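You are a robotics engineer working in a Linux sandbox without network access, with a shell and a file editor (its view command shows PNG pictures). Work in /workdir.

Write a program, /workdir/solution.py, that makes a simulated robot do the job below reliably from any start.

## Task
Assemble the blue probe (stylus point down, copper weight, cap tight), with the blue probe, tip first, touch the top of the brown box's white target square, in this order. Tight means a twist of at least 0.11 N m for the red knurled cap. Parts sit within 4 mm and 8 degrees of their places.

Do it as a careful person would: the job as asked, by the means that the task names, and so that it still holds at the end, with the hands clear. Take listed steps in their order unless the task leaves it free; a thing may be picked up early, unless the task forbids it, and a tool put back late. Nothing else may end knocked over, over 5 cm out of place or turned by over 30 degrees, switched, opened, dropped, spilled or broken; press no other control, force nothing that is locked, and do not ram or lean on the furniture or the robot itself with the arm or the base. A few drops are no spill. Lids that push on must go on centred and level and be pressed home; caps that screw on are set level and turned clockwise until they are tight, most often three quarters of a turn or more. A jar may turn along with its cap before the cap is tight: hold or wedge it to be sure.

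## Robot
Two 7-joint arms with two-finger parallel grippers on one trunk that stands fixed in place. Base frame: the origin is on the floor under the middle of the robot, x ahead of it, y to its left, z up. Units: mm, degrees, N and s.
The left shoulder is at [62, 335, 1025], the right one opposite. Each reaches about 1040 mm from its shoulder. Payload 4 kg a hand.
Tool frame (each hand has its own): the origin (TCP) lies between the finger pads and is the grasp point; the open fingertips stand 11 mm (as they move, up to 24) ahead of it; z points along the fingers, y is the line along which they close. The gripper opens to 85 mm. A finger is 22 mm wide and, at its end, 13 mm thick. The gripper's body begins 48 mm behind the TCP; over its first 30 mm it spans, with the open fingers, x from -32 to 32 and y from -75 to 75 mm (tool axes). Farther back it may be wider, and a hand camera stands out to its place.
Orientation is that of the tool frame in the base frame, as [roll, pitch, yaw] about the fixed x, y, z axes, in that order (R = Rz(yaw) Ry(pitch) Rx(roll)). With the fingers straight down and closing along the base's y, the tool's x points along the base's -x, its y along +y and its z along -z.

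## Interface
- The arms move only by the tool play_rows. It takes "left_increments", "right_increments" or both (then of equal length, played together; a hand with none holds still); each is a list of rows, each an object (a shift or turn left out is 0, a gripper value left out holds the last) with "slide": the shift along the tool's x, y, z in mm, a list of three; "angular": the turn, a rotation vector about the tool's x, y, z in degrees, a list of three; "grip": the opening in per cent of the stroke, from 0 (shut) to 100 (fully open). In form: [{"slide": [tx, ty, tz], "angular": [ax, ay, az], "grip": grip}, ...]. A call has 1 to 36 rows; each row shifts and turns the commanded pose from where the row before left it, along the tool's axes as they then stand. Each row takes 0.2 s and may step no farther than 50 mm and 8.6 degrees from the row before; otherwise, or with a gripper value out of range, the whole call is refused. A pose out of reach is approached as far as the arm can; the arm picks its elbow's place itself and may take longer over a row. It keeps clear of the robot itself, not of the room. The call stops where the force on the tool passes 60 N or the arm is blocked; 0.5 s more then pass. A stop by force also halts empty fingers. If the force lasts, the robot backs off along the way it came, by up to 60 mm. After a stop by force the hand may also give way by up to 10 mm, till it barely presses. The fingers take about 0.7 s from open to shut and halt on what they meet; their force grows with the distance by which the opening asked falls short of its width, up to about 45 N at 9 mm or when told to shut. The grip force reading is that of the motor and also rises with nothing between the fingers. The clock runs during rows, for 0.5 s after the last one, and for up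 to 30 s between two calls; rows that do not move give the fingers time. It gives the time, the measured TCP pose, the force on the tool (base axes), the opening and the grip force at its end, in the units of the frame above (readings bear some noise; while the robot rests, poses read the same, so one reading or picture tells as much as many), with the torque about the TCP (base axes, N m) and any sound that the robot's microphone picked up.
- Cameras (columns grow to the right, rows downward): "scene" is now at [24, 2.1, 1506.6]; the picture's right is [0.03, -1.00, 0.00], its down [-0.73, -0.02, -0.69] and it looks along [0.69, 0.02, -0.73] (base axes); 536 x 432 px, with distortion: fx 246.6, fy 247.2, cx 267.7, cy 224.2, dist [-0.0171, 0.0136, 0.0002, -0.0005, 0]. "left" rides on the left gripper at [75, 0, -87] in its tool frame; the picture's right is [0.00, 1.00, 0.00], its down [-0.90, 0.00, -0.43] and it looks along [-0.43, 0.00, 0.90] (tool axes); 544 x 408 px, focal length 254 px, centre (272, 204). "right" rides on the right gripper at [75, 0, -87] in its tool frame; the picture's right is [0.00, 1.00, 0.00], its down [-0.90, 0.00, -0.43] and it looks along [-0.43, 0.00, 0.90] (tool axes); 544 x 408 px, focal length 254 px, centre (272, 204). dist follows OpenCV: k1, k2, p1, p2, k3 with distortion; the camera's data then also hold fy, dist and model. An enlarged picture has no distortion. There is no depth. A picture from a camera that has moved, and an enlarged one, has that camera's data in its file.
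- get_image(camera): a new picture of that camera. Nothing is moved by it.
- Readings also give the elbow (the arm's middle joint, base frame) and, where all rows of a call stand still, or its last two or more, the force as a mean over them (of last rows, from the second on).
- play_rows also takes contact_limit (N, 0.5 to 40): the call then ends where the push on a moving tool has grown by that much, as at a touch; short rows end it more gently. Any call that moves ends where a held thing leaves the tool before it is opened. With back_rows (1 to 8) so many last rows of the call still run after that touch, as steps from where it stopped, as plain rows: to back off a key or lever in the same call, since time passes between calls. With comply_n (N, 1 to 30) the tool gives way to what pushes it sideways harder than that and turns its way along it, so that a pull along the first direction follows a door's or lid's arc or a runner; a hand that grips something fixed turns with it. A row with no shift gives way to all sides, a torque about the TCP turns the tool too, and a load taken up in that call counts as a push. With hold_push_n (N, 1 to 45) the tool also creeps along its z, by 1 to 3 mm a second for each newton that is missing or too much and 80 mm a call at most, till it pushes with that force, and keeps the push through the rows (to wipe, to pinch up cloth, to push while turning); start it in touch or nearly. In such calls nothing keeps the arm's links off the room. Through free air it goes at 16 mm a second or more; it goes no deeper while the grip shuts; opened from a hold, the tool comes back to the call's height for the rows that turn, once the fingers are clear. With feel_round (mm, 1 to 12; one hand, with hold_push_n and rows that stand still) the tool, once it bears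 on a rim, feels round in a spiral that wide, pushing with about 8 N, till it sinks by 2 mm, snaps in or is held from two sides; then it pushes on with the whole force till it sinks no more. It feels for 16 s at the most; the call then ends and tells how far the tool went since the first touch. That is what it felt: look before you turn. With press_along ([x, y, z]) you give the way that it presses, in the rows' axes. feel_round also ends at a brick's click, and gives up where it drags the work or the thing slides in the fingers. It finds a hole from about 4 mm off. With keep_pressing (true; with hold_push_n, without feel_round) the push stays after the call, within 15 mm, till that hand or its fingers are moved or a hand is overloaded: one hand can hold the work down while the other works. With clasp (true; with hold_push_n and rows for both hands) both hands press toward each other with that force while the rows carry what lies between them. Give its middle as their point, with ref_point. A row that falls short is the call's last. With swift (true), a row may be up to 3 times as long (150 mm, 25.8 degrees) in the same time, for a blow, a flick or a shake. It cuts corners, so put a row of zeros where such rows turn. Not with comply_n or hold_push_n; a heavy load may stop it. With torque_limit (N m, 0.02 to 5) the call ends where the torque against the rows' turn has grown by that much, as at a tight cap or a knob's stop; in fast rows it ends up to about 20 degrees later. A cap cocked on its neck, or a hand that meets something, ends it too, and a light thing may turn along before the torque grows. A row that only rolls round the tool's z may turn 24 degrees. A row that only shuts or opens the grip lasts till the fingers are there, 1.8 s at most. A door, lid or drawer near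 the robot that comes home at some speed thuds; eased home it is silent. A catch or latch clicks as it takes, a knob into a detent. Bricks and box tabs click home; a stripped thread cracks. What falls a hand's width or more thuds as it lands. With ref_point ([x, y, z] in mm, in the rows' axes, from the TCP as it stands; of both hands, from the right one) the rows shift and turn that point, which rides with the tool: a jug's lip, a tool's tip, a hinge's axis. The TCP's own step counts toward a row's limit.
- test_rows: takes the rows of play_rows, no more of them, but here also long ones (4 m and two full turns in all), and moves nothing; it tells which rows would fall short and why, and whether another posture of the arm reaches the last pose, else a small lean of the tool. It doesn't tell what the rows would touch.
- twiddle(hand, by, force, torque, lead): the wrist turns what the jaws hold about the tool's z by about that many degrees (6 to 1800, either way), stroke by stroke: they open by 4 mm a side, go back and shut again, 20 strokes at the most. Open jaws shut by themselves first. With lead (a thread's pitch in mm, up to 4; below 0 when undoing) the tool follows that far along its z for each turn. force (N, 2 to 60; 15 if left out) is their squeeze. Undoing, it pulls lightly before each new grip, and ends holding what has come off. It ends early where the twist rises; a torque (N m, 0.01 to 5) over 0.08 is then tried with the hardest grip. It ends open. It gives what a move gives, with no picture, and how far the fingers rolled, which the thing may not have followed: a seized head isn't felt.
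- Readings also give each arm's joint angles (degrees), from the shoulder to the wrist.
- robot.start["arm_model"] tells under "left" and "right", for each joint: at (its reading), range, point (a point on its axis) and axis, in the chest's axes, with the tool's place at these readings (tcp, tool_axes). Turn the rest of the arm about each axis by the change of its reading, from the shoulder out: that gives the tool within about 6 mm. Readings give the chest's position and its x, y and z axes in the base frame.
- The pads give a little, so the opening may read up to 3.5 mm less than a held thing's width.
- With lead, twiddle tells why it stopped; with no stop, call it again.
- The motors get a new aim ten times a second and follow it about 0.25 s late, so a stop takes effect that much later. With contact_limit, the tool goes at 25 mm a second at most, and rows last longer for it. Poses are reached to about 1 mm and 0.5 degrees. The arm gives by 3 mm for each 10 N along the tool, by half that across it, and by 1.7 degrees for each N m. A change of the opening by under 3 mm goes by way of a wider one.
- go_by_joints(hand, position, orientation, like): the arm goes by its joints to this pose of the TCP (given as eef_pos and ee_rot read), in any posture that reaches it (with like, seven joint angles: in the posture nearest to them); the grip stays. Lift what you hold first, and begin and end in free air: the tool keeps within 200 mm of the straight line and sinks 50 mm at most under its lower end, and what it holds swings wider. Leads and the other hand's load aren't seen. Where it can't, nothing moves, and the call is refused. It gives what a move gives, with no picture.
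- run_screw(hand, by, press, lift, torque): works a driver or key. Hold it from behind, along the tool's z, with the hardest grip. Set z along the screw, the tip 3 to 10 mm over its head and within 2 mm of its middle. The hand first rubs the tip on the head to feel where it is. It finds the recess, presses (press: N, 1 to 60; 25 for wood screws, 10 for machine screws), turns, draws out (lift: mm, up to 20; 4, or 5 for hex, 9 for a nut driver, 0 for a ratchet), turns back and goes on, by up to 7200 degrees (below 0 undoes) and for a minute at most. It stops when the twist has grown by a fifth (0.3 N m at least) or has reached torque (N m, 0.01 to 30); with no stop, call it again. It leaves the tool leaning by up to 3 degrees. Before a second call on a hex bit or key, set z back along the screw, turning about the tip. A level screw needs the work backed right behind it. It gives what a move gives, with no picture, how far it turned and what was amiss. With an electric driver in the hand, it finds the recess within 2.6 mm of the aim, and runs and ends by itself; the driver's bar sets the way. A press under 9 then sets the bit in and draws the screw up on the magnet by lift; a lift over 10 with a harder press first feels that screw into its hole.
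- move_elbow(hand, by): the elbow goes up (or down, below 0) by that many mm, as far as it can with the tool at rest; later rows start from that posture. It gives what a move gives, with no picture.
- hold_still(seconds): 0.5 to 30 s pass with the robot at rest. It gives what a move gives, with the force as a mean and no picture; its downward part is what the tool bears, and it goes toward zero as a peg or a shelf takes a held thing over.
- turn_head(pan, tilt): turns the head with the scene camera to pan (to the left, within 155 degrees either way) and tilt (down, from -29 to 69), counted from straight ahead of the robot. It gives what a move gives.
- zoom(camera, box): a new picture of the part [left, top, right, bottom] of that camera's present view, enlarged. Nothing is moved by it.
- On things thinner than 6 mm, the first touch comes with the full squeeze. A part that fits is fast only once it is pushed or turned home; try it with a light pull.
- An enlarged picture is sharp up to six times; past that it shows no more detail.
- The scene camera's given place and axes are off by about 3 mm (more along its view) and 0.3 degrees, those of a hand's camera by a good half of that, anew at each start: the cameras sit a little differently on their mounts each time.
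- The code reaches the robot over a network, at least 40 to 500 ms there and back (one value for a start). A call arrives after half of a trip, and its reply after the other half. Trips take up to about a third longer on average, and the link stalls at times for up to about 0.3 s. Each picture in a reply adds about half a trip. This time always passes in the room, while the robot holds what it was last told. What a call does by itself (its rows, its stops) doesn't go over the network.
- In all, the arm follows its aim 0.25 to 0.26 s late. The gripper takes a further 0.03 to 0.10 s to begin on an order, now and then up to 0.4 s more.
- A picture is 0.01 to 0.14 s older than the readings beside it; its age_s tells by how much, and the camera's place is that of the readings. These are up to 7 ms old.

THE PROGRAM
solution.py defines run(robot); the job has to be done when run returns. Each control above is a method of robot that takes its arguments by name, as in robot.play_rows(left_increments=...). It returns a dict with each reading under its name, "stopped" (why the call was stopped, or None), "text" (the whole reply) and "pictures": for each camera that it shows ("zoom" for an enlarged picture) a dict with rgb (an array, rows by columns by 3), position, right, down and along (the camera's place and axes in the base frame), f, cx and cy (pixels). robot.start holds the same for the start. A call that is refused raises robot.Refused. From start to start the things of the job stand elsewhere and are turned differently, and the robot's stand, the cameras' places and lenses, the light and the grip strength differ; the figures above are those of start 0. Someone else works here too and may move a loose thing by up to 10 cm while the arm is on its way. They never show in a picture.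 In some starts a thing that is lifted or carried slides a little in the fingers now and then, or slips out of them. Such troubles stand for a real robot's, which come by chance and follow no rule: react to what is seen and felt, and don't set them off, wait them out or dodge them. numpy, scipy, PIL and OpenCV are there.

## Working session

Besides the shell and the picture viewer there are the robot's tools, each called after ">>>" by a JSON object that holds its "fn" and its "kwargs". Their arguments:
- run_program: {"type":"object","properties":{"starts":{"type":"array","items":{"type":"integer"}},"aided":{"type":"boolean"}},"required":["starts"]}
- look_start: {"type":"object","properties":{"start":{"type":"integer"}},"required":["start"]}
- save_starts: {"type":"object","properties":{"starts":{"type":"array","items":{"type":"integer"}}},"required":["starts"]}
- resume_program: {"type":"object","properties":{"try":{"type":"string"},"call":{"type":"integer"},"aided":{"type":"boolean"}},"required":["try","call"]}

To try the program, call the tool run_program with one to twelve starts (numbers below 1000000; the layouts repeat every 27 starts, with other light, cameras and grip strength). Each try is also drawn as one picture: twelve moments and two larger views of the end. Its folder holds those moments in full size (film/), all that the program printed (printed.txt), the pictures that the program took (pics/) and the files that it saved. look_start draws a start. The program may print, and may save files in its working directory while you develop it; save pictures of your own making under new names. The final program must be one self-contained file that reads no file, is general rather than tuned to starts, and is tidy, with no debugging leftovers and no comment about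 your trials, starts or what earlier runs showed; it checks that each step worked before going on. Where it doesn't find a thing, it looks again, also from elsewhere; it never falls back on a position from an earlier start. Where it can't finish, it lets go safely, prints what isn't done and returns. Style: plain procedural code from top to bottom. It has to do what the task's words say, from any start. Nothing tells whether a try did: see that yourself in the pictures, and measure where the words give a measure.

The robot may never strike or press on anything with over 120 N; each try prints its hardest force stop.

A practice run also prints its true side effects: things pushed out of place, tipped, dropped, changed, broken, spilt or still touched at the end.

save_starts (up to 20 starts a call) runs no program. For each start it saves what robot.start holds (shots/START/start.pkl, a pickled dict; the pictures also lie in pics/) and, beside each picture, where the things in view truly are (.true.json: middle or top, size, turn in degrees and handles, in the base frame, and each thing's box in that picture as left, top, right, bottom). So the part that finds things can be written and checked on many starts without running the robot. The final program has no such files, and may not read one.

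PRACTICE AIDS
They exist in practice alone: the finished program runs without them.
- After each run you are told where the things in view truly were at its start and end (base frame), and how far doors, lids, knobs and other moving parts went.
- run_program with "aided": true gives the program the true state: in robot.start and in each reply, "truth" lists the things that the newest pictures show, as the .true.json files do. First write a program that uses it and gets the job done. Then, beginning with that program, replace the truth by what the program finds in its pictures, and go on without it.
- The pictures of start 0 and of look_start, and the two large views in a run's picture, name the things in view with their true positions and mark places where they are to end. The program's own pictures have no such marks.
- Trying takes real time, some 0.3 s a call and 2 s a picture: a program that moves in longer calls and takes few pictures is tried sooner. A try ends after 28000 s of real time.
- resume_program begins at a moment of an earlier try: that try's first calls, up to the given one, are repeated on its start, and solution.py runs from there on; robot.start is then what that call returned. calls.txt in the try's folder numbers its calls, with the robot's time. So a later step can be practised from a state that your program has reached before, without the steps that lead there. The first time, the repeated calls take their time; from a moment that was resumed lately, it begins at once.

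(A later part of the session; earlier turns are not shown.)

View /workdir/pics/a.png

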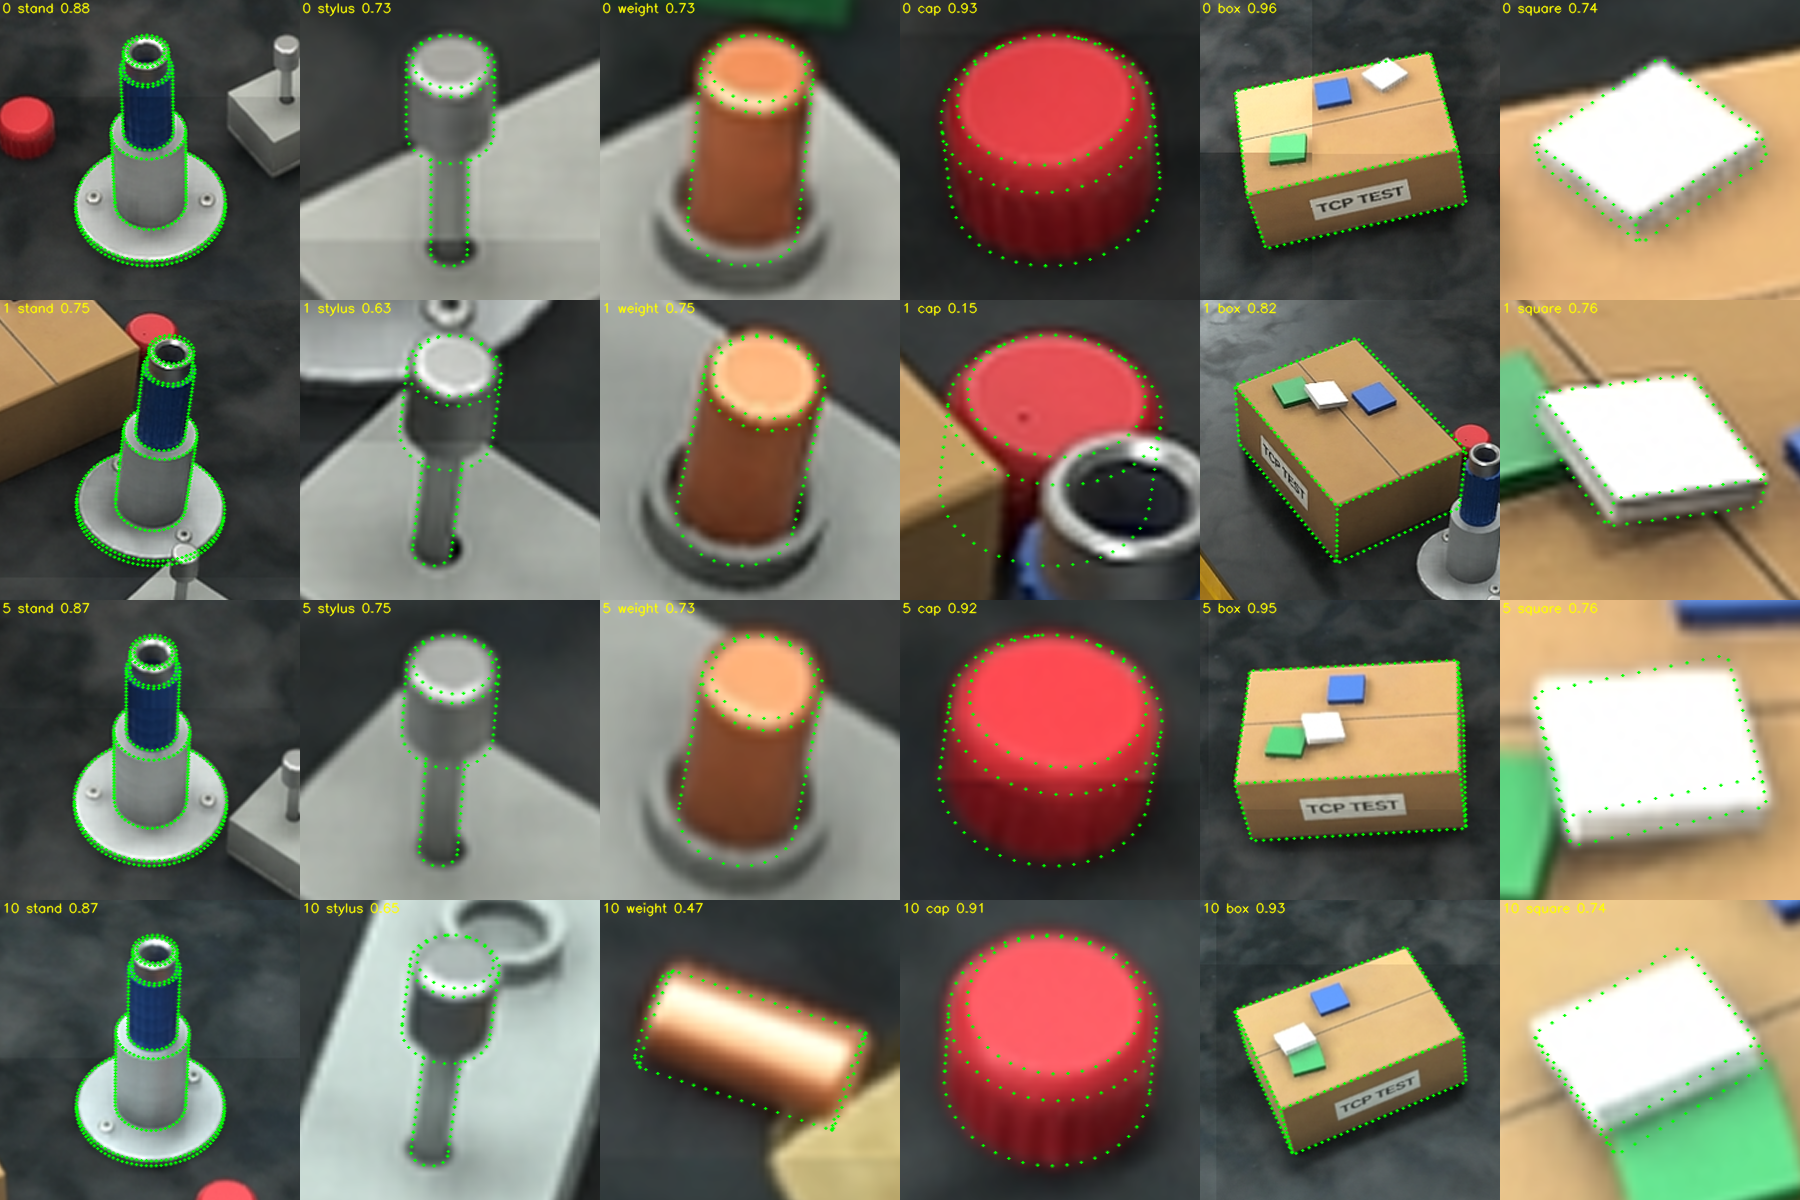

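```bash
cd /workdir; df -h . | tail -1; python - <<'E'
import json,glob,pickle,numpy as np
for s in range(27):
    d=pickle.load(open(f'shots/{s}/start.pkl','rb'))
    T={}
    for f in glob.glob(f'shots/{s}/pics/*.true.json'):
        j=json.load(open(f))
        j=j if isinstance(j,list) else j.get('things',j)
        for t in j: T[t['name']]=t
    w=np.array(T['white target square']['centre'])
    o=[(n[:3],round(np.linalg.norm((np.array(T[n]['centre'])-w)[:2])),T[n]['centre'][2]) for n in T if 'square' in n and 'white' not in n]
    P=d['pictures']
    print(s,d['chest position'],d['head pan, tilt'],w[2],o,[ (round(P[c]['f']),P[c]['rgb'].shape[1]) for c in P],np.round(P['scene']['position']))
print(d.keys()); print(d['arm_model']['left'] if 1 else 0); print({k:v for k,v in P['left'].items() if k!='rgb'})
E
cat runs/011_start0/printed.txt | cut -c1-330 | tail -32; ls runs/011_start0/pics | head -5
```

```text
/dev/vda        252G  1.8G   80G   3% /
0 [-0.1, 0.0, 1024.9] [1.5, 46.6] 862.0 [('gre', 98, 862.0)] [(247, 536), (254, 544), (254, 544)] [  24.    2. 1507.]
1 [-0.1, 0.0, 1024.7] [13.4, 51.2] 866.0 [('red', 506, 809.0), ('gre', 26, 862.0), ('blu', 37, 862.0)] [(261, 536), (254, 544), (254, 544)] [  20.   18. 1497.]
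2 [0.1, 0.0, 1024.9] [25.7, 54.3] 862.0 [('gre', 101, 862.0), ('blu', 62, 862.0)] [(230, 536), (254, 544), (254, 544)] [  10.   32. 1496.]
3 [-0.1, -0.1, 1025.0] [9.0, 47.9] 862.0 [('red', 528, 809.0)] [(261, 536), (254, 544), (254, 544)] [  22.   12. 1505.]
4 [-0.0, -0.1, 1024.9] [1.5, 51.7] 862.0 [('blu', 53, 862.0), ('red', 577, 809.0), ('gre', 30, 862.0)] [(240, 536), (254, 544), (254, 544)] [  19.    2. 1500.]
5 [-0.0, -0.3, 1024.6] [5.2, 49.3] 865.0 [] [(232, 536), (254, 544), (254, 544)] [  21.    7. 1503.]
6 [-0.1, 0.0, 1024.8] [7.4, 50.7] 862.0 [('red', 585, 809.0)] [(216, 536), (254, 544), (254, 544)] [  20.   10. 1501.]
7 [0.1, 0.0, 1024.9] [9.5, 46.1] 862.0 [('gre', 87, 862.0), ('blu', 62, 862.0)] [(251, 536), (254, 544), (254, 544)] [  23.   13. 1507.]
8 [-0.1, 0.2, 1024.8] [7.0, 45.9] 862.0 [('red', 595, 809.0)] [(231, 536), (254, 544), (254, 544)] [  24.   10. 1508.]
9 [-0.0, -0.0, 1025.0] [17.6, 60.8] 862.0 [('red', 468, 809.0), ('gre', 47, 862.0), ('blu', 33, 862.0)] [(230, 536), (254, 544), (254, 544)] [   7.   20. 1488.]
10 [0.1, -0.0, 1024.8] [7.9, 47.0] 866.0 [('gre', 20, 862.0), ('blu', 49, 862.0)] [(233, 536), (254, 544), (254, 544)] [  23.   11. 1506.]
11 [-0.0, -0.1, 1024.9] [12.5, 46.1] 865.0 [] [(247, 536), (254, 544), (254, 544)] [  22.   17. 1507.]
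12 [0.1, 0.0, 1024.6] [15.7, 47.8] 865.0 [('gre', 30, 862.0), ('blu', 62, 862.0)] [(252, 536), (254, 544), (254, 544)] [  21.   22. 1504.]
13 [0.2, -0.2, 1024.8] [8.1, 49.9] 865.0 [('gre', 44, 862.0), ('blu', 27, 862.0)] [(215, 536), (254, 544), (254, 544)] [  20.   11. 1502.]
14 [0.1, -0.0, 1024.7] [7.2, 47.4] 862.0 [('gre', 78, 862.0), ('blu', 64, 862.0)] [(219, 536), (254, 544), (254, 544)] [  23.   10. 1506.]
15 [-0.1, 0.0, 1024.8] [-2.0, 52.2] 862.0 [] [(248, 536), (254, 544), (254, 544)] [  19.   -2. 1499.]
16 [-0.1, -0.1, 1024.7] [9.9, 51.7] 862.0 [('blu', 33, 862.0), ('gre', 89, 862.0)] [(250, 536), (254, 544), (254, 544)] [  18.   13. 1500.]
17 [0.1, 0.1, 1024.7] [1.4, 46.8] 862.0 [('red', 497, 809.0), ('blu', 36, 862.0), ('gre', 32, 862.0)] [(208, 536), (254, 544), (254, 544)] [  24.    2. 1506.]
18 [-0.1, -0.1, 1024.7] [-1.2, 49.7] 865.0 [('gre', 32, 862.0), ('blu', 33, 862.0)] [(254, 536), (254, 544), (254, 544)] [  21.   -2. 1502.]
19 [-0.1, 0.2, 1025.0] [11.4, 53.5] 862.0 [('blu', 47, 862.0), ('gre', 53, 862.0), ('red', 527, 809.0)] [(233, 536), (254, 544), (254, 544)] [  16.   14. 1497.]
20 [-0.0, -0.2, 1024.9] [6.2, 50.6] 865.0 [('gre', 52, 862.0), ('blu', 30, 862.0)] [(239, 536), (254, 544), (254, 544)] [  20.    8. 1501.]
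21 [-0.1, 0.0, 1024.6] [10.0, 46.7] 862.0 [('red', 478, 809.0)] [(228, 536), (254, 544), (254, 544)] [  23.   14. 1506.]
22 [-0.1, -0.0, 1024.6] [-0.2, 52.3] 862.0 [('gre', 89, 862.0), ('red', 511, 809.0), ('blu', 52, 862.0)] [(236, 536), (254, 544), (254, 544)] [  19.   -0. 1499.]
23 [-0.1, -0.1, 1024.9] [3.1, 51.6] 862.0 [('gre', 91, 862.0), ('blu', 65, 862.0)] [(253, 536), (254, 544), (254, 544)] [  19.    4. 1500.]
24 [-0.1, -0.0, 1024.8] [3.3, 49.4] 862.0 [('red', 476, 809.0), ('gre', 55, 862.0), ('blu', 60, 862.0)] [(252, 536), (254, 544), (254, 544)] [  21.    4. 1503.]
25 [0.1, -0.0, 1024.7] [8.3, 51.4] 867.0 [('blu', 5, 862.0), ('gre', 58, 862.0)] [(206, 536), (254, 544), (254, 544)] [  19.   11. 1500.]
26 [0.1, -0.1, 1024.9] [13.5, 46.5] 867.0 [('gre', 62, 862.0), ('blu', 5, 862.0)] [(268, 536), (254, 544), (254, 544)] [  22.   19. 1507.]
dict_keys(['stopped', 'text', 'clock', 'left_eef_pos', 'left_ee_rot', 'left_contact_force', 'left_torque', 'left_finger_gap', 'left_finger_force', 'left_joint angles', 'left_elbow', 'right_eef_pos', 'right_ee_rot', 'right_contact_force', 'right_torque', 'right_finger_gap', 'right_finger_force', 'right_joint angles', 'right_elbow', 'chest position', 'chest axes', 'head pan, tilt', 'pictures', 'arm_model'])
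{'at': [-7.98, 13.7, -39.3, 79.7, 8.63, 89.59, 149.42], 'range': [[-175.0, 175.0], [-126.0, 126.0], [-175.0, 175.0], [2.0, 145.0], [-175.0, 175.0], [-117.0, 117.0], [-175.0, 175.0]], 'point': [[60.0, 330.0, -128.4], [59.3, 335.3, 0.0], [107.7, 348.6, 204.4], [153.9, 350.0, 409.7], [330.1, 238.6, 409.3], [421.2, 184.6, 408.6], [421.2, 184.4, 241.1]], 'axis': [[0.0, 0.0, -1.0], [-0.1388, 0.9903, 0.0], [0.2346, 0.0329, 0.9715], [0.5021, 0.8517, -0.15], [0.8609, -0.5087, -0.0067], [0.5087, 0.861, 0.0001], [0.0004, -0.0002, -1.0]], 'slides': [False, False, False, False, False, False, False], 'tcp': [421.3, 184.4, 99.1], 'tool_axes': [[-1.0, 0.0, -0.0004], [0.0, 1.0, -0.0002], [0.0004, -0.0002, -1.0]]}
{'position': array([ 346. ,  184.6, 1210.5]), 'right': array([-1.3e-03,  1.0e+00, -5.0e-04]), 'down': array([0.9023, 0.0014, 0.431 ]), 'along': array([ 4.310e-01,  2.000e-04, -9.023e-01]), 'f': 253.7, 'cx': 272.0, 'cy': 204.0, 'age_s': 0.093}
over [('steel stylus', [711.0, 218.0, 937.0], -58.0, 1), ('copper weight', [712.0, 216.0, 986.0], -66.0, 1), ('red knurled cap', [711.0, 217.0, 1008.0], -51.0, 1), ('blue probe', [711.0, 217.0, 971.0], -95.0, 1), ('white target square', [710.0, 216.0, 862.0], -132.0, 0)]
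right err [1.8 0.5 0.8] [-0.1 -0.1  0. ] [705.5, 210.0, 954.1] [-178.6, -85.0, 48.6] F [0.0, -0.4, -1.3] T [-0.04, 0.01, 0.0] gap 25.5 45.0 [30, 60, -7, 86, 21, -50, -6] []
     [('steel stylus', [711.0, 217.0, 907.0], -58.0, 1), ('copper weight', [711.0, 216.0, 956.0], -66.0, 1), ('red knurled cap', [711.0, 216.0, 978.0], -51.0, 1), ('blue probe', [711.0, 217.0, 941.0], -95.0, 1), ('white target square', [710.0, 216.0, 862.0], -132.0, 0)]
right err [ 1.2  0.3 -0.1] [-0.1 -0.1  0. ] [704.9, 209.8, 951.2] [-178.6, -85.0, 48.6] F [0.0, -0.9, -1.2] T [-0.02, 0.0, 0.01] gap 25.5 44.6 [30, 60, -7, 86, 20, -51, -5] []
     [('steel stylus', [711.0, 217.0, 904.0], -58.0, 1), ('copper weight', [711.0, 216.0, 953.0], -66.0, 1), ('red knurled cap', [710.0, 216.0, 975.0], -51.0, 1), ('blue probe', [710.0, 216.0, 938.0], -95.0, 1), ('white target square', [710.0, 216.0, 862.0], -132.0, 0)]
right err [0.1 1.2 0.5] [-0.1 -0.1  0. ] [703.8, 210.7, 949.8] [-178.6, -85.0, 48.6] F [-0.3, -0.1, -2.1] T [-0.04, 0.02, 0.03] gap 25.5 44.9 [30, 60, -7, 86, 20, -51, -5] []
     [('steel stylus', [710.0, 218.0, 903.0], -58.0, 1), ('copper weight', [710.0, 217.0, 952.0], -66.0, 1), ('red knurled cap', [709.0, 217.0, 974.0], -51.0, 1), ('blue probe', [709.0, 217.0, 937.0], -95.0, 1), ('white target square', [710.0, 216.0, 862.0], -132.0, 0)]
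right err [0.2 1.  0.8] [-0.1 -0.1  0. ] [703.9, 210.5, 948.1] [-178.6, -85.0, 48.6] F [0.2, -0.1, -1.6] T [0.03, 0.03, 0.02] gap 25.5 44.9 [30, 60, -7, 86, 20, -51, -5] []
     [('steel stylus', [710.0, 218.0, 901.0], -58.0, 1), ('copper weight', [710.0, 217.0, 950.0], -66.0, 1), ('red knurled cap', [709.0, 217.0, 972.0], -51.0, 1), ('blue probe', [709.0, 217.0, 935.0], -95.0, 1), ('white target square', [710.0, 216.0, 862.0], -132.0, 0)]
right err [0.4 0.2 1.7] [-0.1 -0.1  0. ] [704.1, 209.7, 947.0] [-178.7, -85.0, 48.7] F [0.1, -0.3, -2.0] T [-0.03, 0.04, 0.01] gap 25.5 44.8 [30, 60, -7, 86, 20, -51, -5] []
     [('steel stylus', [710.0, 217.0, 900.0], -58.0, 1), ('copper weight', [710.0, 215.0, 949.0], -66.0, 1), ('red knurled cap', [709.0, 216.0, 971.0], -51.0, 1), ('blue probe', [710.0, 216.0, 934.0], -95.0, 1), ('white target square', [710.0, 216.0, 862.0], -132.0, 0)]
right err [1.1 0.1 2.3] [ 0.  -0.1  0. ] [704.8, 209.6, 945.6] [-178.5, -85.1, 48.5] F [-0.1, -0.2, -0.7] T [0.03, -0.03, 0.02] gap 25.5 45.2 [30, 61, -7, 86, 20, -51, -5] []
     [('steel stylus', [710.0, 217.0, 900.0], -58.0, 0), ('copper weight', [710.0, 216.0, 949.0], -66.0, 1), ('red knurled cap', [710.0, 216.0, 970.0], -51.0, 1), ('blue probe', [710.0, 216.0, 933.0], -95.0, 1), ('white target square', [710.0, 216.0, 862.0], -132.0, 0)]
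right err [-0.1  0.2  1. ] [-0.  -0.1 -0.1] [703.6, 209.7, 942.3] [-178.5, -85.0, 48.4] F [0.4, -0.4, -1.5] T [0.01, 0.01, -0.01] gap 25.5 44.9 [30, 61, -7, 86, 20, -52, -5] []
     [('steel stylus', [709.0, 217.0, 900.0], -58.0, 1), ('copper weight', [709.0, 216.0, 949.0], -66.0, 1), ('red knurled cap', [709.0, 216.0, 966.0], -51.0, 0), ('blue probe', [709.0, 216.0, 929.0], -95.0, 0), ('white target square', [710.0, 216.0, 862.0], -132.0, 0)]
right err [0.2 0.3 0.8] [-0.  -0.1  0. ] [703.9, 209.8, 940.1] [-178.5, -85.0, 48.5] F [0.6, 0.7, -0.1] T [-0.03, 0.0, 0.01] gap 25.5 45.0 [30, 61, -7, 86, 20, -52, -5] []
     [('steel stylus', [709.0, 217.0, 900.0], -58.0, 1), ('copper weight', [709.0, 216.0, 949.0], -66.0, 1), ('red knurled cap', [709.0, 216.0, 964.0], -51.0, 1), ('blue probe', [709.0, 216.0, 927.0], -95.0, 1), ('white target square', [710.0, 216.0, 862.0], -132.0, 0)]
right err [ 0.  -0.1  0.5] [-0.  -0.1  0. ] [703.7, 209.4, 937.8] [-178.5, -85.0, 48.5] F [0.0, 0.0, 0.4] T [0.0, 0.0, 0.02] gap 25.5 45.0 [30, 62, -7, 86, 20, -52, -5] []
     [('steel stylus', [709.0, 217.0, 900.0], -58.0, 1), ('copper weight', [709.0, 216.0, 949.0], -66.0, 1), ('red knurled cap', [709.0, 216.0, 962.0], -51.0, 1), ('blue probe', [709.0, 216.0, 925.0], -95.0, 1), ('white target square', [710.0, 216.0, 862.0], -132.0, 0)]
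right err [ 0.  -0.7  0.7] [ 0.  -0.1  0. ] [703.7, 208.8, 936.0] [-178.4, -85.1, 48.4] F [0.1, 0.3, 0.3] T [0.03, 0.01, -0.02] gap 25.5 44.7 [30, 62, -7, 86, 20, -52, -5] []
     [('steel stylus', [709.0, 216.0, 900.0], -58.0, 1), ('copper weight', [709.0, 214.0, 949.0], -66.0, 1), ('red knurled cap', [709.0, 215.0, 960.0], -51.0, 1), ('blue probe', [709.0, 215.0, 923.0], -95.0, 1), ('white target square', [710.0, 216.0, 862.0], -132.0, 0)]
right err [0.3 0.  2.4] [-0.1 -0.1  0. ] [704.0, 209.5, 935.7] [-178.7, -85.0, 48.7] F [0.5, 0.1, 0.2] T [-0.03, -0.02, 0.03] gap 25.5 44.6 [30, 62, -7, 86, 20, -52, -5] ["stopped in row 1 (right hand): the force on the tool changed by as much as was asked; the commanded pose now lies on the row's line, as far along as the tool 
     [('steel stylus', [709.0, 216.0, 900.0], -58.0, 0), ('copper weight', [709.0, 215.0, 949.0], -66.0, 0), ('red knurled cap', [709.0, 216.0, 960.0], -51.0, 1), ('blue probe', [709.0, 216.0, 923.0], -95.0, 1), ('white target square', [710.0, 216.0, 862.0], -132.0, 0)]
still [704.1, 208.8, 935.8] [-178.4, -85.1, 48.4] F [-0.1, -0.6, 0.6] T [-0.01, 0.0, 0.03] gap 25.5 44.4 [30, 62, -7, 86, 20, -52, -5] []
touch [('steel stylus', [710.0, 216.0, 900.0], -58.0, 1), ('copper weight', [710.0, 214.0, 949.0], -66.0, 1), ('red knurled cap', [709.0, 215.0, 960.0], -51.0, 1), ('blue probe', [710.0, 215.0, 923.0], -95.0, 1), ('white target square', [710.0, 216.0, 862.0], -132.0, 0)]
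touch_h [('steel stylus', [710.0, 216.0, 900.0], -58.0, 1), ('copper weight', [710.0, 214.0, 949.0], -66.0, 1), ('red knurled cap', [709.0, 215.0, 960.0], -51.0, 1), ('blue probe', [710.0, 215.0, 923.0], -95.0, 1), ('white target square', [710.0, 216.0, 862.0], -132.0, 0)]
right err [-2.6 -1.9 -1. ] [ 0.   0.  -0.1] [701.1, 207.6, 981.3] [-178.4, -85.0, 48.3] F [-0.1, -0.1, -0.4] T [0.03, 0.02, -0.03] gap 25.5 44.2 [29, 56, -8, 87, 21, -48, -6] []
right err [ 0.7 -1.1 -0.7] [0. 0. 0.] [605.4, 31.4, 981.6] [-178.7, -85.0, 48.7] F [-0.8, -0.1, -1.7] T [-0.01, 0.04, 0.02] gap 25.5 44.6 [16, 46, -6, 122, 32, -73, -3] []
right err [-0.3 -0.3  4. ] [ 0.3 -0.2  0.1] [604.4, 32.2, 892.3] [-178.4, -85.4, 48.5] F [0.6, 0.6, -0.1] T [0.03, 0.04, 0.01] gap 25.5 45.3 [16, 61, -5, 119, 31, -83, 4] ["stopped in row 3 (right hand): the force on the tool changed by as much as was asked; the commanded pose now lies on the row's line, as far along as the tool
grip [604.4, 31.4, 892.4] [177.5, -85.0, 52.5] F [0.5, 0.3, 0.5] T [0.0, 0.02, -0.02] gap 50.4 0.1 [16, 60, -5, 119, 31, -82, 4] []
back [('copper weight', [610.0, 39.0, 894.0], -65.0, 0), ('red knurled cap', [610.0, 39.0, 916.0], -50.0, 0), ('blue probe', [610.0, 39.0, 879.0], -95.0, 0), ('white target square', [710.0, 216.0, 862.0], -132.0, 0)]
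right err [ 1.3 -0.   0.5] [-0.6  0.  -0.2] [567.3, -14.4, 898.1] [177.4, -84.9, 52.5] F [0.5, 0.2, 0.0] T [0.01, -0.03, 0.01] gap 50.4 0.1 [12, 60, -3, 128, 36, -90, 7] []
072_zoom.json
072_zoom.png
076_scene.json
076_scene.png
077_zoom.json
```

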